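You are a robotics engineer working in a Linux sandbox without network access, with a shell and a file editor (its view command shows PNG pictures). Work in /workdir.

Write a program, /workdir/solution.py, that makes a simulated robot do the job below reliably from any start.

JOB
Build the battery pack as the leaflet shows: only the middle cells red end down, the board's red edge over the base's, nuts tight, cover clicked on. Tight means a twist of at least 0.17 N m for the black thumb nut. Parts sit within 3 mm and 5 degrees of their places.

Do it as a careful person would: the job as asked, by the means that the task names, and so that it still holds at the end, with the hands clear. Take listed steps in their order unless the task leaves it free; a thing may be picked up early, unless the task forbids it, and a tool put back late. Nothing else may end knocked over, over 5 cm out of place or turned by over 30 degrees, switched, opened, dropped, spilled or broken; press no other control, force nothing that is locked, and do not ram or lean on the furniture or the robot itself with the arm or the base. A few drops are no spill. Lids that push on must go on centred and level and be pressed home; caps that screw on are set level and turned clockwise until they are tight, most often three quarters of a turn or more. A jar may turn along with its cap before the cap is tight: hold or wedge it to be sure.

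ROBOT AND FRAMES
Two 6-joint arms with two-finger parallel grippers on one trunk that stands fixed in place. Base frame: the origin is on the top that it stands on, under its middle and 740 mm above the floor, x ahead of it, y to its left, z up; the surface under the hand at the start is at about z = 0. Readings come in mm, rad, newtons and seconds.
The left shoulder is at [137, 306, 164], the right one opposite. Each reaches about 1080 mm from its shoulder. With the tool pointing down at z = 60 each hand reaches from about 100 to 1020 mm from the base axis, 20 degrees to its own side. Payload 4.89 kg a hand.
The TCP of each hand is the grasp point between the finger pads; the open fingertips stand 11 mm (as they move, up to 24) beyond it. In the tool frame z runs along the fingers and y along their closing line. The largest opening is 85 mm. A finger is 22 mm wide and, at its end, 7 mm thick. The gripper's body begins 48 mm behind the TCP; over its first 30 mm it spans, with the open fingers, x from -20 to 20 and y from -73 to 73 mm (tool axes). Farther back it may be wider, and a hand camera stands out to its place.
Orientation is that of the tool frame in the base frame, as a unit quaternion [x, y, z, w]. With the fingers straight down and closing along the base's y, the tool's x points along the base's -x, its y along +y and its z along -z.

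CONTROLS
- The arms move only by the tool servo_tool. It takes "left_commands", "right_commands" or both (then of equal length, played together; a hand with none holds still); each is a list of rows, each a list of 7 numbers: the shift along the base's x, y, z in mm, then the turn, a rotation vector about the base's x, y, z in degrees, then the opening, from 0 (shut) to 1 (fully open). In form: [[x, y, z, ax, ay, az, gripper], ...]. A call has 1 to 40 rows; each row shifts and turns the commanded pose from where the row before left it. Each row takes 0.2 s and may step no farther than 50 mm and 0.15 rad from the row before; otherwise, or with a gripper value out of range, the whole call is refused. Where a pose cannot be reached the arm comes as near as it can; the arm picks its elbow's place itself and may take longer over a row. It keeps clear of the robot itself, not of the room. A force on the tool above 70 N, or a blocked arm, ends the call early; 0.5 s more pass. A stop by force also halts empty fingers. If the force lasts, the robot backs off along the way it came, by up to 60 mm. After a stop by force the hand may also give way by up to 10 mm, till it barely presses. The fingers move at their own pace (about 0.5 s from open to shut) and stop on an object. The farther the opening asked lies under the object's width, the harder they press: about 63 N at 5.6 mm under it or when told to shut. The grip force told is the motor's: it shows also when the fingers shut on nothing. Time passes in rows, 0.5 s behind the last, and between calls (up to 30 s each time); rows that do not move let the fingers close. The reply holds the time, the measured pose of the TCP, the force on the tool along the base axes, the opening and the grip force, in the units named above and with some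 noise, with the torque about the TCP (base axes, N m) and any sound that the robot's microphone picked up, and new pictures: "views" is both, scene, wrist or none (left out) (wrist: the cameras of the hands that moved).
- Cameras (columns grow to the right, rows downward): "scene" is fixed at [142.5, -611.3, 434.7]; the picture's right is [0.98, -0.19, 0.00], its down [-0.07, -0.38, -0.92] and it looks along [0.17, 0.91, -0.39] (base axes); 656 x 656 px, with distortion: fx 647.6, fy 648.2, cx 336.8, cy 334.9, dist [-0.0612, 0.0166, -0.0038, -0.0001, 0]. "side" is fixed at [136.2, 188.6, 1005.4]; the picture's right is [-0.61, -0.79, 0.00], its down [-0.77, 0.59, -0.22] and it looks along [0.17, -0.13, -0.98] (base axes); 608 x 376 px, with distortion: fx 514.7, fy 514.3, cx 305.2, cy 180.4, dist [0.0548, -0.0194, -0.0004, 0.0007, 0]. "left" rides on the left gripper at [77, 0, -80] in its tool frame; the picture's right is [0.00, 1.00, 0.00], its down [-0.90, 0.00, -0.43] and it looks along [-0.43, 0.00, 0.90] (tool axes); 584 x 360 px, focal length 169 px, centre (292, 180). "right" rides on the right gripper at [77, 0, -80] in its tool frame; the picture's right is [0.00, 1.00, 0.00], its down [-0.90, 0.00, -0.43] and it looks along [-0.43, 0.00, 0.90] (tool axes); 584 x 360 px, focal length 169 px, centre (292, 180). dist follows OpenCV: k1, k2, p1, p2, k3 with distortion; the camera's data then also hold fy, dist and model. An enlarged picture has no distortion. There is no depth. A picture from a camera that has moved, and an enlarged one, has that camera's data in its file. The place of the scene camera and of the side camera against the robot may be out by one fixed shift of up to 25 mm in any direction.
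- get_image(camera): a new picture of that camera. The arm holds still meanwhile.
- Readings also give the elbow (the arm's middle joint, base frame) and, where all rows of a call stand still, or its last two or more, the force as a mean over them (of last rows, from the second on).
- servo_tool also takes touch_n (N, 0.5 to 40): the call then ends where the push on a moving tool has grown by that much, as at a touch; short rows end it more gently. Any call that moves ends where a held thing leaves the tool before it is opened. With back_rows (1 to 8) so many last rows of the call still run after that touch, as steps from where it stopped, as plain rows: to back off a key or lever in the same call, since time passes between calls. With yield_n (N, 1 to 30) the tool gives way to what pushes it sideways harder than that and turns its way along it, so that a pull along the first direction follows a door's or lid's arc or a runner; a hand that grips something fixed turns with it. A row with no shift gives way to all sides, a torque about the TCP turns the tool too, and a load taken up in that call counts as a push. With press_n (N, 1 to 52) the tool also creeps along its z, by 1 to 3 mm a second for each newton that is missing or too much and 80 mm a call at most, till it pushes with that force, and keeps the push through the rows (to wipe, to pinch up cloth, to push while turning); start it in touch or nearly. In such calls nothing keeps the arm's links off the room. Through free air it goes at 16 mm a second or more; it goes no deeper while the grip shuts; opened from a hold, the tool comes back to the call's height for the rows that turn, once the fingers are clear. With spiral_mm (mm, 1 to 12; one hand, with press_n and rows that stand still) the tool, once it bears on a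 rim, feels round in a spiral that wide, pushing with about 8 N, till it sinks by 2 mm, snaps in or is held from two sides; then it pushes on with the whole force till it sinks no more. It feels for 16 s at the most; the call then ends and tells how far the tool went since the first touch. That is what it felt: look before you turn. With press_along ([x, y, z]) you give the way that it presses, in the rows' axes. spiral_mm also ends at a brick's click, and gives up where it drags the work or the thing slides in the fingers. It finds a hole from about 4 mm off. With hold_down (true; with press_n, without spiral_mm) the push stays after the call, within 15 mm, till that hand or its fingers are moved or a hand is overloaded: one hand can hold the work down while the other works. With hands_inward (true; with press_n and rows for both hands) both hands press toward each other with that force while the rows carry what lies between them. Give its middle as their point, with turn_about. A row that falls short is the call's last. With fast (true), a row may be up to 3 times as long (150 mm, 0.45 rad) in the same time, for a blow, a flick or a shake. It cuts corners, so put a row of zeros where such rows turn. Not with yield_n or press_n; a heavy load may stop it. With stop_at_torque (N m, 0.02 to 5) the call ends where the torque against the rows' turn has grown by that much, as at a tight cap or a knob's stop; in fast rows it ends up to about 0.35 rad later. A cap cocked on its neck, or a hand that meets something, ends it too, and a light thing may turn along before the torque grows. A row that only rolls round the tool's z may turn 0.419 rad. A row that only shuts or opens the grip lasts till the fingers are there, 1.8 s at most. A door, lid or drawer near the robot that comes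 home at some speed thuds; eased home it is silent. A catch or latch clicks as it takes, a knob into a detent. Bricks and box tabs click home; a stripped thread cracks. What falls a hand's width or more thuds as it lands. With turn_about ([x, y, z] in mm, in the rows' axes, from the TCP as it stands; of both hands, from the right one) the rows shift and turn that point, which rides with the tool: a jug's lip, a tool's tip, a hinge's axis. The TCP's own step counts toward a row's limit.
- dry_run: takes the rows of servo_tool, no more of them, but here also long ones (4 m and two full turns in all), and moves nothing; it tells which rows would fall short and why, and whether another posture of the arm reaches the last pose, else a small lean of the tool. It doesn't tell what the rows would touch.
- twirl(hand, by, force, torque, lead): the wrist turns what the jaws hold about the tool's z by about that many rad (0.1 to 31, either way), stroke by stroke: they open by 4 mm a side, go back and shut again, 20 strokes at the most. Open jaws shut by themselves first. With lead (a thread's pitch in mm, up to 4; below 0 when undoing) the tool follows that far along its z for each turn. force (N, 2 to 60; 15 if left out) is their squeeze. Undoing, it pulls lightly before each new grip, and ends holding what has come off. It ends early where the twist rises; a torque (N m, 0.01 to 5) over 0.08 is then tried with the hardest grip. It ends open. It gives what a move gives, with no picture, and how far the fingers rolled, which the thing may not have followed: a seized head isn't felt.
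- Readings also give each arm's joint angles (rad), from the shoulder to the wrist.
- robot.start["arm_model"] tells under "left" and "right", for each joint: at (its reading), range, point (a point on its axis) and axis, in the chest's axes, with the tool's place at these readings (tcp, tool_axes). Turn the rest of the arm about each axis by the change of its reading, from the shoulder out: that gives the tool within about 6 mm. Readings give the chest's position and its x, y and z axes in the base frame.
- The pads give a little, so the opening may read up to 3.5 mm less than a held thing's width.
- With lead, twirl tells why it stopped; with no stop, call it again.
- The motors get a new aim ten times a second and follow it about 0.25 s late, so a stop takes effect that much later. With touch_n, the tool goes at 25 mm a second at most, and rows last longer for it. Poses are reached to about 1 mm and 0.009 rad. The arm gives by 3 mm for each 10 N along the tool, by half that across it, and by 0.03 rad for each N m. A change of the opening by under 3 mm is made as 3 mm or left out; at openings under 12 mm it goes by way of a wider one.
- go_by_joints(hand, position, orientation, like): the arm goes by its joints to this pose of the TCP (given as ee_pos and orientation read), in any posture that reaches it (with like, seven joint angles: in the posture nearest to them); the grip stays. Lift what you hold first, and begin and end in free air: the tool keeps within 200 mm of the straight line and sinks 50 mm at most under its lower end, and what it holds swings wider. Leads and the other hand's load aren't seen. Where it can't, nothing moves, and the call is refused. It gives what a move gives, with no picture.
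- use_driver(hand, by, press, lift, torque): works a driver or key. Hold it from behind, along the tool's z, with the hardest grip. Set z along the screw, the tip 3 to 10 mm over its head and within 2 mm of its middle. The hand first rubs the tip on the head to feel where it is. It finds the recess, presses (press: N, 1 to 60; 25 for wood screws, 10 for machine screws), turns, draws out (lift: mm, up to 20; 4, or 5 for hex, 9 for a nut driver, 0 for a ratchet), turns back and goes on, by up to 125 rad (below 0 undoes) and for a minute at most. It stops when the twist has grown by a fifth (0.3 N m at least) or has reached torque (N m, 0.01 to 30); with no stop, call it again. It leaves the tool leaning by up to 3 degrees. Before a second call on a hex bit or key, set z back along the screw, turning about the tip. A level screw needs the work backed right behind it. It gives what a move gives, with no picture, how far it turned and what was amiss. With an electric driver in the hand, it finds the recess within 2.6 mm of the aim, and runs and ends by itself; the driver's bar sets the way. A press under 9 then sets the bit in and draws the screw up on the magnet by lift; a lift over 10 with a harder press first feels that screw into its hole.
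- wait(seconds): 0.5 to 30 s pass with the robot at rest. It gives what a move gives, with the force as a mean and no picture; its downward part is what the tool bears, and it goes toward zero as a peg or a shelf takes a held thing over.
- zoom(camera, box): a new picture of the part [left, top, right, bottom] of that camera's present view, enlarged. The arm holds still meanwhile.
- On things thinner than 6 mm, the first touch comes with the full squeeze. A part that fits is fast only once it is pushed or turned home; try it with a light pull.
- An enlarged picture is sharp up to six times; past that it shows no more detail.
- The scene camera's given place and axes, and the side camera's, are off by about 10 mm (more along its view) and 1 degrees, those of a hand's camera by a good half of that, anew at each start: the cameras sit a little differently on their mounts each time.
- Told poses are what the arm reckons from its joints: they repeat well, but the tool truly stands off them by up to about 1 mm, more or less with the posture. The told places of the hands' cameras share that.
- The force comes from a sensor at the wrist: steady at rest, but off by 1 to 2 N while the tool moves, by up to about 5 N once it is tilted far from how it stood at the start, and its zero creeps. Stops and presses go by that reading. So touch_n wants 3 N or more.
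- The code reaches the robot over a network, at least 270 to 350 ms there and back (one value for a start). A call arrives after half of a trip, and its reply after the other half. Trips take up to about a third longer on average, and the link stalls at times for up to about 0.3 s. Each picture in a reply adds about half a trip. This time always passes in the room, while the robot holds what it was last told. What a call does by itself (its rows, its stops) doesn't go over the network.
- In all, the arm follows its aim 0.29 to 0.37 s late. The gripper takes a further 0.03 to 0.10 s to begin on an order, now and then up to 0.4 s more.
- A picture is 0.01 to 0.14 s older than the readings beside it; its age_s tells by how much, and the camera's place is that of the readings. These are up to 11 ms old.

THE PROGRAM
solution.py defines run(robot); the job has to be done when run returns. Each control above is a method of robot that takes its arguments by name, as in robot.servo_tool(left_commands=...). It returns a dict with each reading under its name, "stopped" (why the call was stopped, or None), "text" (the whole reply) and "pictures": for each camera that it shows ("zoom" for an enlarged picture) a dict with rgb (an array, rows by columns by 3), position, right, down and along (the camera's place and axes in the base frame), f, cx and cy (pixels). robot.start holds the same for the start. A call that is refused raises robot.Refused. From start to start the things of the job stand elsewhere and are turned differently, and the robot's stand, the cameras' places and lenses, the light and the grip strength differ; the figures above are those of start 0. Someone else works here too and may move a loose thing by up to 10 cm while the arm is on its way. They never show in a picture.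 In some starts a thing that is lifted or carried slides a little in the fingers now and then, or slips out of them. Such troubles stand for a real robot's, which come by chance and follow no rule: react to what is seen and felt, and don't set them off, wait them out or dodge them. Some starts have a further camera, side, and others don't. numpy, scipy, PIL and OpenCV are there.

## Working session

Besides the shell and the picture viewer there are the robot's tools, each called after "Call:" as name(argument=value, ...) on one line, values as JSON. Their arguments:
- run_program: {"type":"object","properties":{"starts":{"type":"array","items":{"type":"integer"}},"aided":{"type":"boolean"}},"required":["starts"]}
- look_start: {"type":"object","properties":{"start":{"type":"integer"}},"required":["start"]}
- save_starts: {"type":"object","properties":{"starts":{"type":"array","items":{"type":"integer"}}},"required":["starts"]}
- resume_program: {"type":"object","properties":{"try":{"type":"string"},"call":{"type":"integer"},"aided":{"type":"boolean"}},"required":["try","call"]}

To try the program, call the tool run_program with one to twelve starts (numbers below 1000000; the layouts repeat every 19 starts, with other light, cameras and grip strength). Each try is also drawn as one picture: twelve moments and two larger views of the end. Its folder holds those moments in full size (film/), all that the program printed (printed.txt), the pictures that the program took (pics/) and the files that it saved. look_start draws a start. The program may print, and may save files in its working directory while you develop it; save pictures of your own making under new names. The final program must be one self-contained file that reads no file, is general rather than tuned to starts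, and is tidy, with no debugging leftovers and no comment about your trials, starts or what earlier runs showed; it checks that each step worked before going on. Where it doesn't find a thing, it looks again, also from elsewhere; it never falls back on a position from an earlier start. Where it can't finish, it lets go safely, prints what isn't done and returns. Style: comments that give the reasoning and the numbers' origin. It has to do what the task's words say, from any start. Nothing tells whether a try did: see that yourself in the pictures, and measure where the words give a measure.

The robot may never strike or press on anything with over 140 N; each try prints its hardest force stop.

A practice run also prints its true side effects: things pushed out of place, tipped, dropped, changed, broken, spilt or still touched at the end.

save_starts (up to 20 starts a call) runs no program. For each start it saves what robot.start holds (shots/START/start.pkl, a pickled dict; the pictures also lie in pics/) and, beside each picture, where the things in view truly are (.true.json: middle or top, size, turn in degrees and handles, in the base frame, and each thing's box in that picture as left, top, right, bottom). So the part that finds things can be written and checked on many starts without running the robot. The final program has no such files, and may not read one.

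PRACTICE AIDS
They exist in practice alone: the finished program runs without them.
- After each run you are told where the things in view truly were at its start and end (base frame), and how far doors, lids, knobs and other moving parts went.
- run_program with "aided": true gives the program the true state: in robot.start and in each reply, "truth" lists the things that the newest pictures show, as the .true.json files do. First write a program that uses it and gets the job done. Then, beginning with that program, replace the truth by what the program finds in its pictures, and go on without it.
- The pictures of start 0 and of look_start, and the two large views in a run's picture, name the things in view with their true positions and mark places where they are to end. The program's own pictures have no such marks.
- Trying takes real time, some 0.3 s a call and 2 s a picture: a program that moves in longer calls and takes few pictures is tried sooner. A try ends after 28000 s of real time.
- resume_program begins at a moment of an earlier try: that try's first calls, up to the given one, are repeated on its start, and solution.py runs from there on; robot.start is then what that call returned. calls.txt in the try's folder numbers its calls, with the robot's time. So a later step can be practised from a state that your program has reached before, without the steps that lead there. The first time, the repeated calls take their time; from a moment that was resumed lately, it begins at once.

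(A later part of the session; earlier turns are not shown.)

```bash
cd /workdir; ls runs | tail -10; cat /tmp/sh.sh; cat /tmp/lg.sh; wc -l src/*; grep -c leant runs/043_*/log.txt; grep -n -i "force\b\|70 N\|stopped" runs/043_start17/log.txt | cut -c1-200 | head -20
```

```text
041_start8
041_start9
042_start0
043_start10
043_start13
043_start14
043_start15
043_start16
043_start17
043_start18
# usage: sh.sh run fromCheckpoint [lines]
f=/workdir/runs/$1/notes.txt; n=$(grep -n "CHECKPOINT $2" $f | cut -d: -f1); tail -n +$n $f | sed -E 's/ [0-9]+s w[0-9]+//; s/ \| head pan.*//; s/head pan.*//; s/  +/ /g' | cut -c1-140 | head -${3:-60}
# usage: lg.sh run from to
awk -v a=$2 -v b=$3 '$1>=a && $1<=b' /workdir/runs/$1/log.txt | grep -v -E " (zoom|dry_run) " | sed -E "s/ [0-9]+s w[0-9]+ servo_tool//; s/ \| head pan.*//; s/(right|left)_(commands|ee_pos|wrist_force|moment|grip_width)'?: //g; s/  +/ /g; s/; the commanded pose is now the measured one//; s/\(the readings are from after the stop\)//; s/'//g" | cut -c1-${4:-250}
   103 src/a_core.py
   213 src/b_arm.py
    99 src/c_pic.py
   194 src/d_shape.py
    48 src/d_zhand.py
   223 src/e_fit.py
   198 src/f_parts.py
   260 src/g_find.py
   224 src/h_plan.py
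   284 src/i_work.py
   115 src/i_zplan.py
   103 src/i_zzwrench.py
   379 src/j_job.py
    25 src/k_run.py
  2468 total
runs/043_start10/log.txt:0
runs/043_start13/log.txt:0
runs/043_start14/log.txt:0
runs/043_start15/log.txt:0
runs/043_start16/log.txt:0
runs/043_start17/log.txt:0
runs/043_start18/log.txt:0
8:8 9s w13 servo_tool {'right_commands': '22 rows sum [-451.05  273.51  376.53    0.12   -0.02   79.52] g85.0'} => right_ee_pos: [50.4, -123.3, 702.4] | right_wrist_force: [0.6, 0.1, -0.4] | right_mom
9:9 10s w14 servo_tool {'left_commands': '1 rows sum [0. 0. 0. 0. 0. 0.] g85.0'} => left_ee_pos: [575.2, 179.3, 302.7] | left_wrist_force: [-0.2, 0.6, -0.1] | left_moment: [-0.1, -0.05, -0.01] | left_
11:11 13s w17 servo_tool {'left_commands': '10 rows sum [-125.2   280.7   -32.7    -0.11   -0.11   -0.  ] g85.0'} => left_ee_pos: [449.8, 460.0, 270.0] | left_wrist_force: [0.1, -0.4, 0.0] | left_mome
14:14 16s w21 servo_tool {'left_commands': '6 rows sum [   0.2  -130.      0.      0.     -0.11    0.  ] g85.0'} => left_ee_pos: [450.0, 330.1, 270.2] | left_wrist_force: [0.1, 0.8, -0.5] | left_momen
17:17 19s w24 servo_tool {'left_commands': '6 rows sum [   0.   -140.1    -0.2    -0.11   -0.11   -0.  ] g85.0'} => left_ee_pos: [449.6, 190.0, 270.2] | left_wrist_force: [0.3, 1.0, -0.3] | left_momen
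20:20 22s w28 servo_tool {'left_commands': '6 rows sum [-129.6    20.     -0.2     0.11    0.34    0.  ] g85.0'} => left_ee_pos: [319.9, 210.5, 269.7] | left_wrist_force: [0.1, -0.2, -0.2] | left_mome
23:23 25s w31 servo_tool {'left_commands': '8 rows sum [  0.1 169.5   0.3   0.    0.    0. ] g85.0'} => left_ee_pos: [320.4, 379.4, 270.0] | left_wrist_force: [-0.2, -0.2, -0.4] | left_moment: [0.0, -
26:26 32s w38 servo_tool {'left_commands': '26 rows sum [  -0.4    0.6    0.     0.     0.  -150. ] g85.0'} => left_ee_pos: [320.7, 379.3, 270.3] | left_wrist_force: [-0.1, 0.1, 0.1] | left_moment: [-
29:29 35s w42 servo_tool {'left_commands': '8 rows sum [  -0.7  -169.3    -0.3     0.14   -0.08    0.2 ] g85.0'} => left_ee_pos: [319.9, 210.1, 269.4] | left_wrist_force: [0.0, 0.4, -0.2] | left_momen
32:32 38s w45 servo_tool {'left_commands': '6 rows sum [130.1  -20.1    0.6   -0.25   0.05  -0.27] g85.0'} => left_ee_pos: [450.0, 189.8, 270.2] | left_wrist_force: [-0.5, 0.4, -0.9] | left_moment: [-
35:35 41s w48 servo_tool {'left_commands': '6 rows sum [  0.   140.2   -0.2   -0.2    0.3    0.34] g85.0'} => left_ee_pos: [449.6, 331.0, 270.4] | left_wrist_force: [-0.3, 0.4, 0.3] | left_moment: [-0
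38:38 43s w51 servo_tool {'left_commands': '4 rows sum [ 0.   0.  59.6  0.  -0.   0. ] g85.0'} => left_ee_pos: [449.8, 330.8, 330.0] | left_wrist_force: [0.2, 0.4, -0.6] | left_moment: [-0.07, 0.03, -
40:40 48s w55 servo_tool {'left_commands': '20 rows sum [-399.04 -208.22  372.49    0.36   -0.03  -58.49] g85.0'} => left_ee_pos: [50.2, 121.7, 701.8] | left_wrist_force: [1.0, 0.4, 0.1] | left_moment
42:42 52s w58 servo_tool {'right_commands': '14 rows sum [ 279.6   -76.7  -282.4     0.01   -0.14  -79.61] g85.0'} => right_ee_pos: [329.4, -200.9, 420.6] | right_wrist_force: [-0.3, -0.2, -0.8] | rig
43:43 54s w59 servo_tool {'right_commands': '1 rows sum [0. 0. 0. 0. 0. 0.] g85.0'} => right_ee_pos: [329.4, -200.8, 420.6] | right_wrist_force: [-0.5, 0.0, -0.4] | right_moment: [0.0, -0.06, -0.02] |
45:45 57s w62 servo_tool {'right_commands': '10 rows sum [ 120.6   250.8  -150.6     0.      0.34    0.  ] g85.0'} => right_ee_pos: [450.5, 50.6, 269.8] | right_wrist_force: [-0.3, -0.5, -0.1] | right
48:48 60s w65 servo_tool {'right_commands': '6 rows sum [  -0.5  -150.6     0.2    -0.11   -0.23   -0.  ] g85.0'} => right_ee_pos: [450.4, -100.4, 270.2] | right_wrist_force: [-0.1, 0.4, -0.5] | right
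51:51 63s w70 servo_tool {'right_commands': '6 rows sum [  -0.4  -149.6    -0.2     0.34   -0.      0.  ] g85.0'} => right_ee_pos: [449.7, -249.2, 269.7] | right_wrist_force: [-0.1, 0.1, -0.1] | right
54:54 66s w73 servo_tool {'right_commands': '6 rows sum [   0.3  -130.8     0.3    -0.11   -0.     -0.11] g85.0'} => right_ee_pos: [450.3, -380.6, 270.8] | right_wrist_force: [-0.1, -0.2, -0.4] | righ
57:57 69s w76 servo_tool {'right_commands': '8 rows sum [-140.3    90.6    -0.8    -0.11   -0.     -0.11] g85.0'} => right_ee_pos: [310.2, -290.6, 269.2] | right_wrist_force: [0.1, 0.0, 0.0] | right_m
```

```bash
cd /workdir; cat src/j_job.py src/k_run.py
```

```text
# ---------------------------------------------------------------------------------------
# The job
# ---------------------------------------------------------------------------------------

class Step:
    """A part of the leaflet: its pose in the pack, how far over that it first engages, and
    the earlier step whose part has the holes for it."""

    def __init__(self, kind, place, entry, host=None):
        self.kind, self.place, self.entry, self.host = kind, place, entry, host
        # How far short it may stop and count as down; a nut's thread takes it the last 5 mm.
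        self.slack = 6.5 if kind is NUT else 2
        # From how far short it is well enough guided to be let go of and pressed home.
        self.tight = 0 if kind is NUT else entry - 1.2 if kind in PLUGS else min(entry - 3, 15)


def on_studs(kind, x, z):
    return Step(kind, shift(x, 0, z), STUD_TOP - z)


SOCKET_TOP = 92
LOWER_HOLDER, TOP_BOARD = on_studs(HOLDER, 0, 14), on_studs(BOARD, 0, 79)
# The leaflet's order. The two middle cells, at x = 0, go in upside down. Fuse and module share
# one picture; the fuse is first, as fingers that hold it would not pass the wider module.
STEPS = [LOWER_HOLDER,
         *(Step(CELL, shift(x, y, 14) if x else shift(x, y, 79) @ turn(Y * pi), 18, LOWER_HOLDER)
           for x, y in CELL_PLACES),
         *(on_studs(SPACER, x, 32) for x in STUDS),
         on_studs(HOLDER, 0, 61),
         TOP_BOARD,
         *(on_studs(NUT, x, 80.6) for x in STUDS),
         Step(FUSE, shift(16, 0, SOCKET_TOP), PIN_LENGTH, TOP_BOARD),
         Step(MODULE, shift(-16, 0, SOCKET_TOP), PIN_LENGTH, TOP_BOARD),
         Step(COVER, shift(z=6), 100)]
FIRM_PUSH = 50      # push fits take up to 45 N, and the sensor may be off by a few


def pack_kind(steps):
    """What the pack looks like after some steps."""
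    return stacked(tuple(steps)) if steps else BASE


@lru_cache(None)
def stacked(steps):
    shape = Shape().add(BASE.shape, np.eye(4))
    for step in steps:
        shape.add(step.kind.shape, step.place)
    spots, normals = shape.spots.transpose(1, 0, 2)
    shows = np.ones(len(spots), bool)
    for solid in shape.solids:
        shows &= ~solid.hides(spots + normals, spots + 1000 * (normals + 1.5 * Z))
    shape.spots, shape.colours = shape.spots[shows], shape.colours[shows]
    broad = [step.kind for step in steps if step.kind in (HOLDER, BOARD, COVER)]
    return Kind("pack", shape, [BASE, *broad][-1].paints, [UPRIGHT], [], 1)


class Builder(Worker):

    def __init__(self, robot):
        super().__init__(robot)
        self.pack, self.done = None, []      # done: the steps whose parts are on the pack
        self.tight = []                      # those whose nuts are tight

    def loose(self, kind):
        return [part for part in self.bench.parts if part.kind is kind and part is not self.pack]

    def take_stock(self):
        """Finds all parts, and what else stands on the bench."""
        for arm in self.arms:
            note("calibrated", arm.side, calibrate(arm))

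        def complete(pictures, caution=0.0):
            for kind, count in NEEDED.items():
                if len(self.loose(kind)) < count:
                    self.bench.parts += find(pictures, kind, count - len(self.loose(kind)), self.bench.parts, caution)
            note("have", len(self.bench.parts))
            return len(self.bench.parts) == sum(NEEDED.values())
        first = self.survey()
        if not complete(first):
            second = self.survey(*ELSEWHERE)
            if not complete(second):
                complete(first + second, -0.25)
        self.bench.set_relief(relief(first, self.bench.parts))
        if not self.loose(BASE):
            raise GiveUp("the base is nowhere to be seen")
        self.pack, = self.loose(BASE)

    def make_room(self, parts, goal, play):
        """Begins to set a loose part aside that keeps the hand from some parts or their goal."""
        def gap(other):
            points = [goal[:3, 3], *(part.middle for part in parts)]
            return min(norm(other.middle - point) for point in points) - other.kind.radius
        for other in sorted(self.bench.parts, key=gap):
            if other is not self.pack and other not in parts and gap(other) < 130:
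                rest = self.bench.with_parts([part for part in self.bench.parts if part is not other])
                without = Planner(self, rest, parts, goal, play)
                if any(without.leads_on(part, part, stops) for stops in (0, 1) for part in parts):
                    return Planner(self, self.bench, [other], None, play).begin()
        return None

    def fetch(self, parts, goal, clear):
        """Takes one of some like parts in a grasp that fits a goal; gives the stance there."""
        for _ in range(8):
            for play in (2.5, 0):      # a tight squeeze is the last resort
                transfer = Planner(self, self.bench, parts, goal, play).begin(clear) or self.make_room(parts, goal, play)
                if transfer:
                    break
            else:
                raise self.lose(parts[0], "is out of reach as it seems to lie")
            part, pick, put, last = transfer
            if self.pick_up(part, pick):
                if last:
                    return put
                self.set_down(put)
        raise Trouble(f"no firm hold on the {parts[0].kind.name}")

    def set_aside(self):
        """Frees the hand of what it holds, at an open place."""
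        part, planner = self.held, Planner(self, self.bench, [self.held], None)
        for place in planner.stopovers(part):
            for put in planner.stances(part, place, self.grasp, False):
                if planner.stands(self.arm, part, put) and self.travel(put.above(HOVER)):
                    return self.set_down(put)
        raise GiveUp(f"there is no place to set the {part.kind.name} down")

    def cramped(self, step, pose):
        """Whether the hands would lack room for a step, with the base at a pose."""
        number, parts = STEPS.index(step), self.loose(step.kind)
        later = {other.kind for other in STEPS[number:]} - {step.kind}
        bench = self.bench.with_parts([Part(pack_kind(STEPS[:number]), pose), *(p for kind in later for p in self.loose(kind))])
        planner, part = Planner(self, bench, parts, pose @ step.place), parts[0]
        # The keyed module can be taken only by the side that is up. A nut needs room to turn.
        grasps = [grasp for grasp in planner.grasps if grasp.firm and (step.kind is not MODULE or (part.pose @ grasp.T)[2, 2] < -0.3)]
        fitting = (put for arm in self.by_readiness() for grasp in grasps
                   for put in planner.stances(part, None, grasp, False) if planner.stands(arm, part, put))
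        return next(itertools.islice(fitting, 15 if step.kind is NUT else 0, None), None) is None

    def place_base(self):
        """Shifts the base if it stands too near the trunk or otherwise awkwardly, keeping
        within the 5 cm and 30 degrees by which things may be displaced."""
        here = self.pack.pose
        outward = unit(here[:3, 3] * [1, 1, 0])
        # It may creep by a few millimetres while it is worked on.
        snags = [step for step in STEPS if self.loose(step.kind) and self.cramped(step, shift(*-4 * outward) @ here)]
        for way, twist in itertools.product((0, 45, -45, 90, -90) if snags else (), (0, 22, -22)):
            there = shift(*apply(turn(Z * radians(way)), 40 * outward)) @ here @ turn(Z * radians(twist))
            if self.bench.room(apply(there, BASE.skin), [self.pack]) > 8:
                if not any(self.cramped(step, shift(*-4 * outward) @ there) for step in snags + STEPS if self.loose(step.kind)):
                    note("base to", way, twist, [STEPS.index(s) for s in snags])
                    return self.set_down(self.fetch([self.pack], there, HOVER))

    def view_pack(self, step, put):
        """Carries the part over its seat, and on the way looks at the pack."""
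        place = inv(self.pack.pose) @ put.pose
        clear = max(step.entry, self.pack.skin[:, 2].max() - apply(put.pose, step.kind.skin)[:, 2].min()) + 20
        over = put.above(clear)
        if step.kind in (HOLDER, BOARD, COVER):      # these would hide the pack
            back = shift(x=-125 if step.kind is COVER else -95)
            views = [over @ move for move in (back, shift(y=120), shift(y=-120), turn(Z * pi) @ back,
                                              turn(Z * pi / 2) @ back, turn(-Z * pi / 2) @ back)]
        else:                                        # a leaning hand has its camera low
            views = [raised(over, 110), over] if put.grasp.lean else [over, raised(over, 60)]
        if not any(self.travel(view) and self.sight(self.pack) for view in views):
            raise self.lose(self.pack, "is not where it was")
        put.pose = self.pack.pose @ place
        if step.host:      # it has up to a millimetre of play on the studs
            host = self.pack.pose @ step.host.place
            seen, share, _ = self.sight_on_pack(step.host, [0.7, 0.7, 0.4], [0.2, 0.2, 0.7])
            if share > 0.6:
                put.pose = seen @ inv(host) @ put.pose
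        if not self.travel(put.above(clear)):
            raise Trouble("no way to the pack")
        self.sight_in_hand()
        distance, angle = apart(self.in_hand, inv(self.grasp.T))
        if distance > 12 or angle > 0.2:
            raise Trouble(f"the {step.kind.name} has slid too far in the fingers")
        if step.kind in (SPACER, NUT):      # what is seen of the pack has play round the studs
            stud = shift(*put.pose[:2, 3], STUD_TOP)
            picture = zoom_on(self.arm, apply(stud, STUD.skin))
            seen, share = close_fit(picture, STUD, scanned(picture, STUD, stud, self.held.solids),
                                    [1, 1, 0.01], [0.01] * 3, 0.5, self.held.solids)
            note("stud", "", share, 0.0, stud, seen, picture, STUD)
            if share > 0.6 and apart(seen, stud)[0] < 2.5:
                put.pose = seen @ inv(stud) @ put.pose

    def sight_on_pack(self, step, shifts, degrees, highest=0):
        """Fits one of the pack's parts, which may stand so much too high, by itself to the last
        picture of the pack. Gives its pose, and the shares of its edges and paint that are seen."""
        others = Part(pack_kind([other for other in self.done if other is not step]), self.pack.pose).solids
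        results = []
        for rise in np.arange(0, highest + 1, 2.5):
            T, share = close_fit(self.picture, step.kind, raised(self.pack.pose @ step.place, rise), shifts, degrees, 1.5, others)
            results.append((T, share, paint_seen(self.picture, step.kind.shape, T, others)))
            if share > 0.8:
                break
        T, share, paint = max(results, key=lambda result: result[1] + result[2] / 2 - result[0][2, 3] / 100)
        note("on pack", step.kind.name, share, paint, self.pack.pose @ step.place, T, self.picture, step.kind)
        return T, share, paint

    def insert(self, step, put):
        """Lowers the held part by feel; gives how far it stays short of its place."""
        arm = self.arm
        home = put.pose @ inv(self.in_hand)

        def short():
            self.check_hold()
            return arm.pose[2, 3] - home[2, 3]
        arm.settle(raised(home, step.entry + 3))
        note("settled", step.kind.name, 0, 0, raised(home, step.entry + 3), arm.pose)
        for _ in range(3):
            # Slowly while it enters and as it comes home, faster in between.
            legs = [(height, pace) for height, pace in ((step.entry - 4, 0.8), (3, 3)) if 3 <= height < short() - 1]
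            for height, pace in legs if step.entry > 12 else []:
                if not arm.feel((height - short()) * Z, 4 + pace, pace):
                    break
            else:
                arm.feel((-4 - short()) * Z, 5, 0.8)
            note("down", short(), arm.force)
            before = short()
            if before > step.slack:
                arm.press(15, 3, spiral_mm=3)
                note("spiral", short(), arm.force)
            if not step.slack < short() < before - 1:
                break
        return short()

    def plug_in(self, step, put):
        """Starts the held plug in its socket; gives how far it stays short of its place.

        A socket grips the pins from its mouth on, so feeling round would drag the pack along.
        The hand pushes as hard as the pads bear, and tries with a light pull. The pictures
        are least sure along the line of sight, so further tries are to either side that way."""
        arm = self.arm
        for aside in (0, 0.8, -0.8, 1.6, -1.6):
            arm.settle(raised(put.pose @ shift(x=aside) @ inv(self.in_hand), step.entry + 3))
            idle = arm.force[2]
            arm.feel(-9 * Z, 5, 0.8)
            arm.press(24, 8)
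            self.check_hold()
            self.sight_in_hand()      # it may have slid in the pads rather than gone in
            short = self.held.pose[2, 3] - put.pose[2, 3]
            note("plug", aside, short, arm.force[2] - idle)
            if short < step.entry - 3.5:
                return short
            for _ in range(3):
                arm.nudge(1.3 * Z)
                note("pull", arm.force[2] - idle)
                if arm.force[2] < idle - 1.6:      # the pack weighs 6 N
                    arm.press(24, 6)
                    return min(short, step.tight)
        return np.inf

    def place(self, step):
        """Fetches a step's part and lets go of it in its seat; gives how far short it was felt to be."""
        if not self.loose(step.kind):
            raise GiveUp(f"a {step.kind.name} is nowhere to be seen")
        put = self.fetch(self.loose(step.kind), self.pack.pose @ step.place, step.entry + 20)
        arm, part = self.arm, self.held
        arm.clicked = False
        for _ in range(2):
            self.view_pack(step, put)
            short = self.plug_in(step, put) if step.kind in PLUGS else self.insert(step, put)
            if short <= max(step.slack, step.tight):
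                break
            arm.feel(max(5, step.entry + 10 - short) * Z, 10)
        else:
            raise Trouble(f"the {step.kind.name} does not go in")
        if step.kind is COVER:
            arm.press(FIRM_PUSH, 10)
        self.bench.parts.remove(part)
        self.count_done([*self.done, step])
        if step.kind is NUT:      # the fingers stay round it
            self.held = None
        else:
            self.let_go(put.opening)
        return short

    def count_done(self, steps):
        self.done, self.pack.kind = steps, pack_kind(steps)

    def go_over(self, point, yaws, what):
        """Brings the hand, fingers down, to 35 mm over a point of the pack."""
        poses = sorted((pointing_down(point, yaw) for yaw in yaws), key=lambda T: angle_between(T, self.arm.pose))
        if not any(self.travel(raised(T, 35)) for T in poses):
            raise Trouble(f"no way to the {what}")

    def check_seat(self, step):
        """Looks whether a step's part is on the pack; gives how far it stands over its place."""
        here, spot, seen = self.arm.pose, (self.pack.pose @ step.place)[:3, 3] * [1, 1, 0], False
        for view in (here, *(pointing_down(spot + SEARCH_HEIGHT * Z, yaw) for yaw in (0, pi / 2, -pi / 2))):
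            if (view is here or self.travel(view)) and self.sight(self.pack):
                T, share, paint = self.sight_on_pack(step, [0.5, 0.5, 4], [1, 1, 1.5], max(step.tight, step.slack))
                if share > 0.45 and paint > 0.3 or step.kind in PLUGS and share > 0.3 and paint > 0.75:
                    return T[2, 3] - (self.pack.pose @ step.place)[2, 3]
                seen = True
        whole = self.done
        self.count_done(whole[:-1])
        if not seen and not self.sight(self.pack):      # with the part or without, it isn't here
            self.count_done(whole)
            raise self.lose(self.pack, "is not where it was")
        self.bench.parts.append(Part(step.kind, step.kind.rested(self.pack.pose @ step.place)))
        raise self.lose(self.bench.parts[-1], "is not on the pack")

    def tighten(self, step, height):
        """Screws a nut down from a height with the fingers, which may still be round it."""
        arm, seat = self.arm, self.pack.pose @ step.place
        level = np.r_[seat[:2, 3], SOCKET_TOP + 2 + fingertip(24)]
        if norm(arm.pose[:3, 3] - level) > 10:
            arm.opening = NUT_OPENING
            self.go_over(level, np.arange(4) * pi / 2, "nut")
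            arm.settle(placed(arm.pose, level + 15 * Z))
            if not arm.feel(-15 * Z, 5, 2):
                raise Trouble("the fingers met something by the nut")
        wrench = Wrench(arm, np.r_[arm.pose[:2, 3], level[2]])
        try:
            ends = wrench.roll_range(lambda hand: self.bench.room(hand, [self.pack]) > 5)
            wrench.run_down(*ends, height)
            wrench.make_tight(*ends, seat)
            self.tight.append(step)
        finally:
            arm.relax()
            arm.grip(NUT_OPENING)
        arm.follow([raised(arm.pose, HOVER)], 10)

    def press_home(self, step):
        """Presses a part home with the fingertips; gives how far it then stands over its place."""
        arm, seat = self.arm, self.pack.pose @ step.place
        arm.opening = 7 if step.kind is SPACER else 0      # round the stud
        tips = np.r_[seat[:2, 3], apply(seat, step.kind.skin)[:, 2].max() + fingertip(arm.opening)]
        # The fingertips lie along a plug, and between the rows of cells on a holder.
        along = yaw_of(self.pack.pose) + (pi / 2 if step.kind in PLUGS else 0)
        self.go_over(tips, (along, along + pi), step.kind.name)
        arm.settle(raised(placed(arm.pose, tips), step.tight + 2), 0.6)
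        arm.feel((tips[2] - 3 - arm.pose[2, 3]) * Z, 5, 0.8)
        note("on top", arm.pose[2, 3] - tips[2])
        short = arm.press(FIRM_PUSH, 8) - tips[2]
        note("pressed", short)
        arm.follow([raised(arm.pose, HOVER)], 10)
        return short

    def attempt(self, step):
        fresh = step not in self.done
        short = self.place(step) if fresh else np.inf
        if step.kind is NUT:
            if step not in self.tight:
                self.tighten(step, THREAD if fresh else self.check_seat(step) - 0.3)
            if self.check_seat(step) > 3:
                self.tight.remove(step)
                raise Trouble("the nut is tight but not down")
        elif step.kind in (*PLUGS, COVER):      # these snap home
            self.check_seat(step)
            short = self.press_home(step)
            self.check_seat(step)
            if not self.arm.clicked and (step.kind is COVER or short > 0):
                raise Trouble(f"the {step.kind.name} does not snap home")
        elif max(short, self.check_seat(step)) > 2:
            if self.press_home(step) > 2:
                raise Trouble(f"the {step.kind.name} does not go home")
            self.check_seat(step)

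    def recover(self):
        """After a trouble: gets the hand up and empty, and finds what was lost."""
        self.back_off()
        if self.held:
            self.set_aside()
        self.search()

    def persist(self, action, *arguments):
        """Does something, and after a trouble looks again and does it anew."""
        for tries in range(10):
            try:
                if tries:
                    self.recover()
                return action(*arguments)
            except Trouble as trouble:
                note("TROUBLE", trouble)
                print(f"Trouble: {trouble}.")
        raise GiveUp("too many troubles in a row")

    def withdraw(self):
        """Ends with the hand empty, open and well above the bench."""
        try:
            self.back_off()
            if self.held:
                self.set_aside()
            self.rise(self.arm, SURVEY_HEIGHT)
            self.arm.grip(FULL_OPENING)
        except (Trouble, GiveUp, self.robot.Refused) as reason:
            print(f"The hand could not be cleared: {reason}.")


def run(robot):
    builder, to_do = Builder(robot), list(STEPS)
    try:
        builder.persist(builder.take_stock)
        builder.persist(builder.place_base)
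        while to_do:
            builder.persist(builder.attempt, to_do[0])
            to_do.pop(0)
        print("The pack is built.")
    except (GiveUp, robot.Refused) as reason:
        print(f"Stopped: {reason}. Not done: {', '.join(step.kind.name for step in to_do)}.")
    finally:
        builder.withdraw()
```

```bash
cd /workdir; grep -n "TROUBLE\|CHECKPOINT" runs/043_start17/notes.txt | cut -c1-120; cat runs/043_start17/printed.txt | tail -20
```

```text
5:109 CHECKPOINT stock
13:209 CHECKPOINT s00
24:243 CHECKPOINT s01
36:273 CHECKPOINT s02
48:304 CHECKPOINT s03
65:345 CHECKPOINT s04
77:383 CHECKPOINT s05
89:420 CHECKPOINT s06
101:454 CHECKPOINT s07
113:487 CHECKPOINT s08
125:520 CHECKPOINT s09
136:551 CHECKPOINT s10
139:559 934s w1092 TROUBLE the board is not where it was
151:611 CHECKPOINT s11
182:747 CHECKPOINT s12
186:758 1300s w1932 TROUBLE the nut is not where it was
191:786 1340s w1962 TROUBLE the nut is not where it was
196:814 1380s w1994 TROUBLE the nut is not where it was
201:842 1420s w2024 TROUBLE the nut is not where it was
206:870 1461s w2053 TROUBLE the nut is not where it was
211:899 1503s w2084 TROUBLE the nut is not where it was
216:927 1543s w2112 TROUBLE the nut is not where it was
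245:1077 CHECKPOINT s13
269:1147 CHECKPOINT s14
303:1239 CHECKPOINT s15
320:1282 CHECKPOINT s16
Trouble: the board is not where it was.
Trouble: the nut is not where it was.
Trouble: the nut is not where it was.
Trouble: the nut is not where it was.
Trouble: the nut is not where it was.
Trouble: the nut is not where it was.
Trouble: the nut is not where it was.
Trouble: the nut is not where it was.
BUILT
calls 1287 sim 2225 wall 3222
```

```bash
cd /workdir; cat src/b_arm.py src/i_work.py
```

```text
# ---------------------------------------------------------------------------------------
# Arms
# ---------------------------------------------------------------------------------------

JOINTS = [0, 1, 3, 4, 5, 6]      # the third of the seven readings is no real joint
FULL_OPENING = 85.0
ROW_MM, ROW_RAD = 42.0, 0.13     # a little under the 50 mm and 0.15 rad that a row may step


def between(A, B, share, roll):
    """A pose on the straight way from A to B that rolls by `roll` about the tool's z."""
    lean = rotvec_of(swing(A[:3, 2], B[:3, 2]))
    point = A[:3, 3] + share * (B[:3, 3] - A[:3, 3])
    return placed(turn(lean * share) @ A @ turn(Z * roll * share), point)


def roll_between(A, B):
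    return yaw_of(inv(swing(A[:3, 2], B[:3, 2]) @ A) @ B)


class Arm:
    """One arm: its kinematics, its last readings and its plain moves."""

    def __init__(self, robot, side):
        self.robot, self.side = robot, side
        self.sign = 1 if side == "left" else -1
        start = robot.start
        model = start["arm_model"][side]
        chest = frame(*start["chest axes"], start["chest position"])
        self.q_model = np.array(model["at"])[JOINTS]
        self.limits = np.array(model["range"])[JOINTS]
        self.points = apply(chest, np.array(model["point"])[JOINTS])
        self.axes = unit(np.array(model["axis"])[JOINTS] @ chest[:3, :3].T)
        self.tool_model = chest @ frame(*model["tool_axes"], model["tcp"])
        self.clicked = False                 # whether a catch was heard since this was reset
        self.read(start)
        self.opening = FULL_OPENING          # the commanded opening
        self.told_mount = inv(self.pose) @ told_pose(start["pictures"][side])
        self.focal = start["pictures"][side]["f"]
        self.camera_error = np.eye(4)        # true camera pose in the told camera's frame
        self.cast = 0                        # the camera's colour cast
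        self.refused = []                    # poses that proved out of its reach

    def read(self, reply):
        side = self.side
        rotation = Rotation.from_quat(reply[side + "_orientation"]).as_matrix()
        self.pose = frame(*rotation.T, reply[side + "_ee_pos"])
        self.q = np.array(reply[side + "_joint angles"])[JOINTS]
        self.width = reply[side + "_grip_width"]
        self.force = np.array(reply[side + "_wrist_force"])
        self.moment = np.array(reply[side + "_moment"])
        self.stopped, self.text = reply["stopped"], reply["text"]
        heard = self.text.partition("heard:")[2].partition("\n")[0]
        self.clicked |= "snap" in heard or "click" in heard
        for report in ("leant on something", "out of reach"):
            if report in self.text:
                self.stopped = self.stopped or report
                self.refused.append(self.pose)

    @property
    def roll(self):
        """The wrist's angle, counted about the tool's z on either arm."""
        return self.q[5] * np.sign(self.axes[5] @ self.tool_model[:3, 2])

    def forward(self, q):
        """Tool pose, joint points and joint axes at the joint angles q."""
        T, points, axes = np.eye(4), [], []
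        for point, axis, angle in zip(self.points, self.axes, q - self.q_model):
            points.append(apply(T, point))
            axes.append(T[:3, :3] @ axis)
            step = turn(axis * angle)
            step[:3, 3] = point - step[:3, :3] @ point
            T = T @ step
        return T @ self.tool_model, np.array(points), np.array(axes)

    def inverse(self, T, q):
        """Joint angles for T in the posture of the nearby angles q, or None."""
        for _ in range(12):
            now, points, axes = self.forward(q)
            miss = T[:3, 3] - now[:3, 3]
            twist = cv2.Rodrigues(T[:3, :3] @ now[:3, :3].T)[0].ravel()
            if norm(miss) < 1 and norm(twist) < 0.005:
                margin = np.minimum(q - self.limits[:, 0], self.limits[:, 1] - q)
                # Near a straight elbow or wrist the joints would race.
                bent = q[2] > 0.3 and abs(sin(q[4])) > 0.25
                return q if margin.min() > 0.05 and bent else None
            jacobian = np.vstack([np.cross(axes, now[:3, 3] - points).T, axes.T])
            step = np.linalg.lstsq(jacobian, np.r_[miss, twist], rcond=None)[0]
            q = q + step * min(1.0, 0.5 / np.abs(step).max())
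        return None

    def line(self, A, q, B):
        """Poses and joint angles along the straight way from A to B, or None.

        The wrist cannot go round and round, so the roll may have to go the long way."""
        short = roll_between(A, B)
        lean = norm(rotvec_of(swing(A[:3, 2], B[:3, 2])))
        for roll in sorted((short, short - 2 * pi, short + 2 * pi), key=abs):
            count = max(1, ceil(apart(A, B)[0] / 80), ceil((abs(roll) + lean) / 0.5))
            way, angles = [], q
            for i in range(1, count + 1):
                T = between(A, B, i / count, roll)
                angles = self.inverse(T, angles)
                if angles is None:
                    break
                way.append((T, angles))
            else:
                return way
        return None

    def rows(self, poses, row_mm, row_rad):
        """Rows for servo_tool that lead from the measured pose through the poses."""
        rows, last = [], self.pose
        for T in poses:
            move, rotvec = T[:3, 3] - last[:3, 3], rotvec_of(T @ inv(last))
            count = max(1, ceil(norm(move) / row_mm), ceil(norm(rotvec) / row_rad))
            row = [*(move / count), *np.degrees(rotvec / count), self.opening / FULL_OPENING]
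            rows += [[float(v) for v in row]] * count
            last = T
        return rows

    def still(self, count):
        return [[0.0] * 6 + [self.opening / FULL_OPENING]] * count

    def send(self, rows, **options):
        """Plays the rows; tells whether nothing stopped them."""
        for first in range(0, len(rows), 40):
            commands = {self.side + "_commands": rows[first:first + 40]}
            self.read(self.robot.servo_tool(**commands, views="none", **options))
            if self.stopped:
                return False
        return True

    def follow(self, poses, row_mm=ROW_MM):
        """Goes through the poses in free air."""
        self.send(self.rows(poses, row_mm, ROW_RAD) + self.still(2))      # the arm lags by 1/3 s
        distance, angle = apart(self.pose, poses[-1])
        if self.stopped or distance > 8 or angle > 0.06:
            raise Trouble(f"the {self.side} arm did not get through: {self.stopped or 'it fell short'}")

    def feel(self, move, force, row_mm=4.0):
        """Shifts the tool till the push has grown by the force; tells whether it got all the way.

        It is one call, since each call measures the growth from its own start."""
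        count = int(np.clip(ceil(norm(move) / row_mm), 1, 38))
        rows = self.rows([shift(*move) @ self.pose], norm(move) / count + 1e-6, 1)
        return self.send(rows + self.still(2), touch_n=force)

    def settle(self, T, within=0.3):
        """Comes down to T. Each move to the side lands some 0.3 mm off at random, whereas a
        plain descent keeps its line, so the hand corrects only till it has had a good landing."""
        self.follow([raised(T, 10)], 15)
        idle = self.force
        for height in (8, 6, 4, 2, 6, 4, 2):
            if norm(T[:2, 3] - self.pose[:2, 3]) < within and apart(T, self.pose)[1] < 0.02 * within:
                break
            self.follow([raised(T, height)])
            within *= 1.1
            if norm(self.force - idle) > 7:
                self.relax()
                raise Trouble(f"the {self.side} hand met something on its way down")
        self.follow([raised(self.pose, T[2, 3] - self.pose[2, 3])])

    def rolls(self, angle, row_rad=0.41):
        """Rows that only roll about the tool's z, which may be 0.419 rad long."""
        count = max(1, ceil(abs(angle) / row_rad))
        return self.rows([self.pose @ turn(Z * angle / count)], 1, 1) * count

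    def give(self, force):
        """How far the tool yields to a force: by the stated figures, and by 0.29 mrad a N m in
        each of the three big joints, as measured in presses."""
        tool, points, axes = self.forward(self.q)
        levers, along = np.cross(axes, tool[:3, 3] - points)[:3], tool[:3, 2]
        return 0.15 * (force + along * (along @ force)) + 0.29e-6 * levers.T @ levers @ force

    def push(self, force, rows, **options):
        """Plays rows while it presses straight down; the push stays. It aims a little inward,
        as the bending arm would else shove the work outward."""
        along = -Z if "spiral_mm" in options else unit(self.give(-Z))
        return self.send(rows, press_n=force, press_along=along.tolist(), **options)

    def nudge(self, move):
        self.send(self.rows([shift(*move) @ self.pose], 4, 1) + self.still(3))

    def relax(self):
        """Takes a push off, as the arm would lunge when it lets go."""
        if self.force[2] > 1.5:
            self.nudge(self.give((self.force[2] - 1) * Z))

    def press(self, force, rows, **options):
        """Presses straight down for a while; gives the height that it got down to."""
        self.push(force, self.still(rows), **options)
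        note("press", force, self.text)
        height = self.pose[2, 3]
        self.relax()
        return height

    def grip(self, opening):
        self.opening = float(np.clip(opening, 0, FULL_OPENING))
        self.send(self.still(1))

    def clear_of_robot(self, poses):
        """Asks the robot whether this way keeps clear of its own body and other arm."""
        try:
            reply = self.robot.dry_run(**{self.side + "_commands": self.rows(poses, 1e4, 1.5)})
        except self.robot.Refused:
            return False
        return "fall short" not in reply["text"]

    def was_refused(self, T):
        return any(norm(T[:2, 3] - other[:2, 3]) < 15 and angle_between(T, other) < 0.15 for other in self.refused)


# ---------------------------------------------------------------------------------------
# Moving about, looking and picking up
# ---------------------------------------------------------------------------------------

# Where each hand stops to look over the bench, at a height that clears the leaflets.
SURVEY = {"left": [(450, 460), (450, 330), (450, 190), (320, 210), (320, 380)],
          "right": [(450, 50), (450, -100), (450, -250), (450, -380), (310, -290), (310, -130), (310, 40),
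                    (170, 240), (170, 90), (170, -50), (170, -200)]}
ELSEWHERE = (-35, 55), 75      # a second survey is shifted so, and turned by so many degrees
SURVEY_HEIGHT, SEARCH_HEIGHT = 270, 220
SURVEY_BOX = [110, 0, 475, 225]      # the part of the picture that the open fingers leave free
HOVER = 55
PICK_MARGINS, RELEASE_MARGINS = (20, 12, 7), (10, 6, 3.5)


class Worker:
    """Works with one arm at a time; the other waits upright over its foot."""

    def __init__(self, robot):
        self.robot, self.bench = robot, Bench()
        self.arms = [Arm(robot, "right"), Arm(robot, "left")]
        self.arm, self.parked = self.arms[1], []
        self.held, self.grasp, self.in_hand, self.held_width = None, None, None, 0
        self.picture = None      # the last close look
        self.landed_early = False
        self.lost = []           # parts that are no longer where they were seen

    # -- Moving

    def hub(self, arm, yaw=0.0):
        return pointing_down(HUB * [1, arm.sign, 1] + 420 * Z, yaw)

    def glide(self, arm, *corners):
        """Goes straight from corner to corner, where nothing stands; tells whether it could."""
        poses, q = [arm.pose], arm.q
        for corner in corners:
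            line = arm.line(poses[-1], q, corner)
            if line is None or any(self.bench.arm_room(arm, angles, [self.held]) < -3 for _, angles in line):
                return False
            poses, q = poses + [T for T, _ in line], line[-1][1]
        if not arm.clear_of_robot(poses[1:]):
            return False
        arm.follow(poses[1:])
        return True

    def rise(self, arm, height):
        """Takes a hand up to a height. A stretched arm has to draw in for that."""
        up, inward = max(0, height - arm.pose[2, 3]) * Z, (arm.points[0] - arm.pose[:3, 3]) * [1, 1, 0]
        if up[2] > 5 and not any(self.glide(arm, shift(*up + share * inward) @ arm.pose) for share in (0, 0.1, 0.2)):
            if arm is not self.arm or not self.travel(self.hub(arm)):
                raise Trouble(f"the {arm.side} hand can't rise")

    def park(self, arm):
        self.rise(arm, 330)
        upright = swing(arm.pose[:3, 2], -Z) @ arm.pose
        # Turned well inward, it has its shoulder behind the bench.
        for inward, yaw in itertools.product((65, 50), (yaw_of(upright) + pi, 0)):
            hub = self.hub(arm, yaw)
            rest = arm.forward(np.r_[np.radians([inward, 0, 25, 25, 90]), np.clip(arm.q[5], -2.5, 2.5)])[0]
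            if self.glide(arm, hub, rest):
                self.parked.append(arm)
                return
        raise Trouble(f"the {arm.side} arm can't make way")

    def use(self, arm):
        for other in self.arms:
            if other is not arm and other not in self.parked:
                self.park(other)
        if arm in self.parked:
            if not self.glide(arm, self.hub(arm)):
                raise Trouble(f"the {arm.side} arm can't get to work")
            self.parked.remove(arm)
        self.arm = arm

    def by_readiness(self):
        return sorted(self.arms, key=lambda arm: arm is not self.arm)

    def load(self):
        return None if self.held is None else apply(self.in_hand, self.held.kind.skin[::3])

    def travel(self, goal):
        """Takes the hand to a pose by a free way; tells whether there was one."""
        arm = self.arm
        way = self.bench.route(arm, arm.pose, arm.q, goal, self.load(), [self.held], self.held and arm.width)
        if way is None or not arm.clear_of_robot([T for T, _ in way]):
            return False
        arm.follow([T for T, _ in way])
        self.check_hold()
        return True

    # -- Looking

    def survey(self, aside=(0, 0), spin=0):
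        """Pictures of the whole bench, from two sides."""
        pictures = []
        for arm in self.arms[::-1]:
            self.use(arm)
            self.rise(arm, SURVEY_HEIGHT)
            arm.grip(FULL_OPENING)
            stops = np.array(SURVEY[arm.side]) + aside
            for yaw, some in ((spin, stops), (spin - 150 * arm.sign, stops[::-1])):
                for x, y in some:
                    if self.glide(arm, pointing_down([x, y, SURVEY_HEIGHT], radians(yaw))):
                        pictures.append(zoom(arm, SURVEY_BOX))
            own = [picture for picture in pictures if picture.arm is arm]
            arm.cast = colour_cast(own) if len(own) > 4 else arm.cast
        return pictures

    def look_round(self, point):
        """Pictures of the bench round a point, from five places."""
        pictures = []
        self.arm.opening = FULL_OPENING
        for offset in ((30, 0), (-40, -90), (100, -90), (100, 90), (-40, 90)):
            x, y = point[:2] + offset
            for yaw in (0, pi / 2, -pi / 2):
                if self.travel(pointing_down([np.clip(x, 170, 470), y, SEARCH_HEIGHT], yaw)):
                    pictures.append(zoom(self.arm, SURVEY_BOX))
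                    break
        return pictures

    def lose(self, part, why):
        """Notes that a part has to be searched for, and gives the trouble to raise. It is
        still given room where it was, as it may merely have been hard to see."""
        self.lost.append(part)
        return Trouble(f"the {part.kind.name} {why}")

    def search(self):
        """Finds the lost parts again: round their last places, else on the whole bench."""
        while self.lost:
            part = self.lost[-1]
            known = [other for other in self.bench.parts if other not in self.lost]
            # With only a part of the bench in view, a poor match may be some other thing.
            found = (find(self.look_round(part.middle), part.kind, 1, known, 0.1 * (part.kind in NEEDED))
                     or find(self.survey(), part.kind, 1, known)
                     or find(self.survey(*ELSEWHERE), part.kind, 1, known, -0.2))
            if not found:
                raise GiveUp(f"the {part.kind.name} is nowhere to be seen")
            note("found", part.kind.name, 0, 0, part.pose, found[0].pose)
            self.lost.pop().pose = found[0].pose

    def around(self, part):
        """The solids that may hide some of a part."""
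        near = [other for other in self.bench.parts if other is not part and norm(other.middle - part.middle) < 200]
        return [solid for other in near for solid in other.solids] + hiding(part.kind, part.pose) + ROBOT_BODY

    def sight(self, part):
        """Takes a close look at a part that lies on the bench, and corrects its pose.
        Tells whether it is still about where it was."""
        kind, others = part.kind, self.around(part)
        picture = self.picture = zoom_on(self.arm, part.skin, 12)
        picture.fingers += self.held.solids if self.held else []
        share, paint, T = recognise(picture, kind, part.pose, others)
        note("sight", kind.name, share, paint, part.pose, T, picture, kind)
        if share < (0.5 if kind in NEEDED else 0.42) or paint < 0.15:      # the pack's parts have play
            return False
        part.pose = kind.spun_like(T, part.pose)
        return True

    def sight_in_hand(self):
        """Finds how the held part sits between the pads, which let it slide only in their plane."""
        part, tool = self.held, self.arm.pose
        part.pose = tool @ self.in_hand
        picture, others = zoom_on(self.arm, part.skin, 20), self.around(part)
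        T, share = close_fit(picture, part.kind, part.pose, [0.8, 0.4, 0.8], [0.3, 1.5, 0.3], 2, others, tool)
        first = share
        # It may have slid down, or turned between the pads. A plug's ends hardly show against them.
        if share < (0.55 if part.kind in PLUGS else 0.85):
            pads, paint = tool @ shift(z=fingertip(self.arm.width) - 6), paint_seen(picture, part.kind.shape, T, others)
            for drop, twist in itertools.product((0, 3, 6, 10), (0, -6, 6)):
                guess = raised(pads @ turn(Y * radians(twist)) @ inv(pads) @ part.pose, -drop)
                slid, slid_share = close_fit(picture, part.kind, guess, [2, 0.4, 2], [0.3, 4, 0.3], 2.5, others, tool)
                if slid_share > max(share, first + 0.1) and paint_seen(picture, part.kind.shape, slid, others) > paint - 0.05:
                    T, share = slid, slid_share
        note("in hand", part.kind.name + f"{first:.2f}", share, paint_seen(picture, part.kind.shape, T), part.pose, T, picture, part.kind, tool)
        if share > 0.5:
            self.in_hand, part.pose = inv(tool) @ T, T

    def check_hold(self):
        part = self.held
        if part is not None:
            part.pose = self.arm.pose @ self.in_hand
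            if self.arm.width < self.held_width - 4:
                self.held = None
                part.pose = part.kind.rested(raised(part.pose, -part.skin[:, 2].min()))
                raise self.lose(part, "has slipped out")

    # -- Picking up

    def approach(self, arm, stance):
        """An arm's poses and joint angles on its way down to a stance, or None. The way
        starts where the arm is if it is at work, else over the middle of the bench."""
        hub = self.hub(arm)
        way = [(arm.pose, arm.q) if arm is self.arm else (hub, arm.inverse(hub, arm.q_model))]
        corners = [raised(way[0][0], max(0, 200 - way[0][0][2, 3])), stance.above(HOVER + 60), stance.tool]
        for by_hub in ([], [placed(stance.tool, hub[:3, 3])]):
            way = way[:1]
            for corner in corners[:1] + by_hub + corners[1:]:
                line = arm.line(*way[-1], corner)
                if line is None:
                    break
                way += line
            else:
                return way[1:]
        return None

    def pick_up(self, part, stance):
        """Takes a part that the hand hovers over, and lifts it. Tells whether it did: a close
        look may show that the part lies otherwise than thought, which calls for a new plan."""
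        arm, width = self.arm, stance.grasp.width
        height = part.skin[:, 2].max() + 4 - apply(stance.tool, hand_skin(stance.opening, 7))[:, 2].min()
        moves = [-height * Z]
        if stance.aside.any():
            height, moves = 10, [-10 * Z, -stance.aside * [1, 1, 0], -stance.aside[2] * Z]
        # One look from where it hovers, and one just before the fingers go round the part.
        part.pose = stance.pose
        for look in range(2):
            if not self.sight(part):
                raise self.lose(part, "is not where it was")
            distance, angle = apart(stance.pose, part.pose)
            if angle > 0.2 or distance > max(3, stance.play):
                return False
            stance.pose = part.pose
            if look == 0 or apart(arm.pose, stance.above(height))[0] > 1.5:
                arm.settle(stance.above(height), 0.6)
        if not all(arm.feel(move, 6, 3) for move in moves):
            arm.refused.append(stance.tool)
            raise self.lose(part, "is not free to be taken")
        arm.grip(width - 9)
        arm.send(arm.still(2))
        if not width - 4.5 < arm.width < width + 2:
            arm.grip(stance.opening)
            raise self.lose(part, "is not between the fingers")
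        # The pads centre and square the part; the rest is as it was seen.
        planned, seen = inv(stance.grasp.T), inv(arm.pose) @ part.pose
        self.in_hand = shift(*apply(seen, stance.grasp.T[:3, 3]) * [1, 0, 1]) @ planned
        self.held, self.grasp, self.held_width = part, stance.grasp, arm.width
        note("gripped", part.kind.name, arm.width, 0, planned, seen)
        arm.follow([shift(*stance.aside + 4 * Z) @ arm.pose], 4)
        arm.follow([stance.above(HOVER)], 15)
        self.check_hold()
        return True

    def set_down(self, put):
        """Carries the held part to a place on the bench and lowers it by feel."""
        arm, part = self.arm, self.held
        if not self.travel(put.above(HOVER)):
            raise Trouble("no way to a free spot")
        self.sight_in_hand()
        home = put.pose @ inv(self.in_hand)
        arm.settle(raised(home, HOVER - 15), 0.8)
        if arm.feel((6 + home[2, 3] - arm.pose[2, 3]) * Z, 5, 3):
            arm.feel(-12 * Z, 3, 0.7)
        self.check_hold()
        early, before = arm.pose[2, 3] > home[2, 3] + 5, self.landed_early
        self.landed_early = early and not before
        if self.landed_early:      # if that happens twice, the part is held otherwise than thought
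            self.bench.blocked.append(part.middle)
            raise Trouble(f"something is in the way under the {part.kind.name}")
        self.let_go(put.opening)
        if early or not self.sight(part):
            raise self.lose(part, "did not stay where it was put")

    def let_go(self, opening):
        """Opens the fingers and draws them up."""
        arm = self.arm
        self.held.pose, self.held = arm.pose @ self.in_hand, None
        arm.grip(opening)
        arm.follow([raised(arm.pose, HOVER)], 10)

    def back_off(self):
        """After a trouble: draws the hand up, from under the trunk's plate first back."""
        arm = self.arm
        for move in (0 * Z, *(45 * sign * unit(arm.pose[:3, 2] * [1, 1, 0]) for sign in (-1, 1))):
            points = apply(shift(*move) @ arm.pose, hand_skin(round(arm.width), 7))
            if min(solid.distance(points + rise * Z).min() for solid in ROBOT_BODY for rise in (20, 60)) > 2:
                arm.feel(move + 3 * Z, 15)
                arm.feel(max(0, min(70, 200 - arm.pose[2, 3])) * Z, 15, 5)
                break
        try:
            self.check_hold()
        except Trouble as trouble:
            print(trouble)
```

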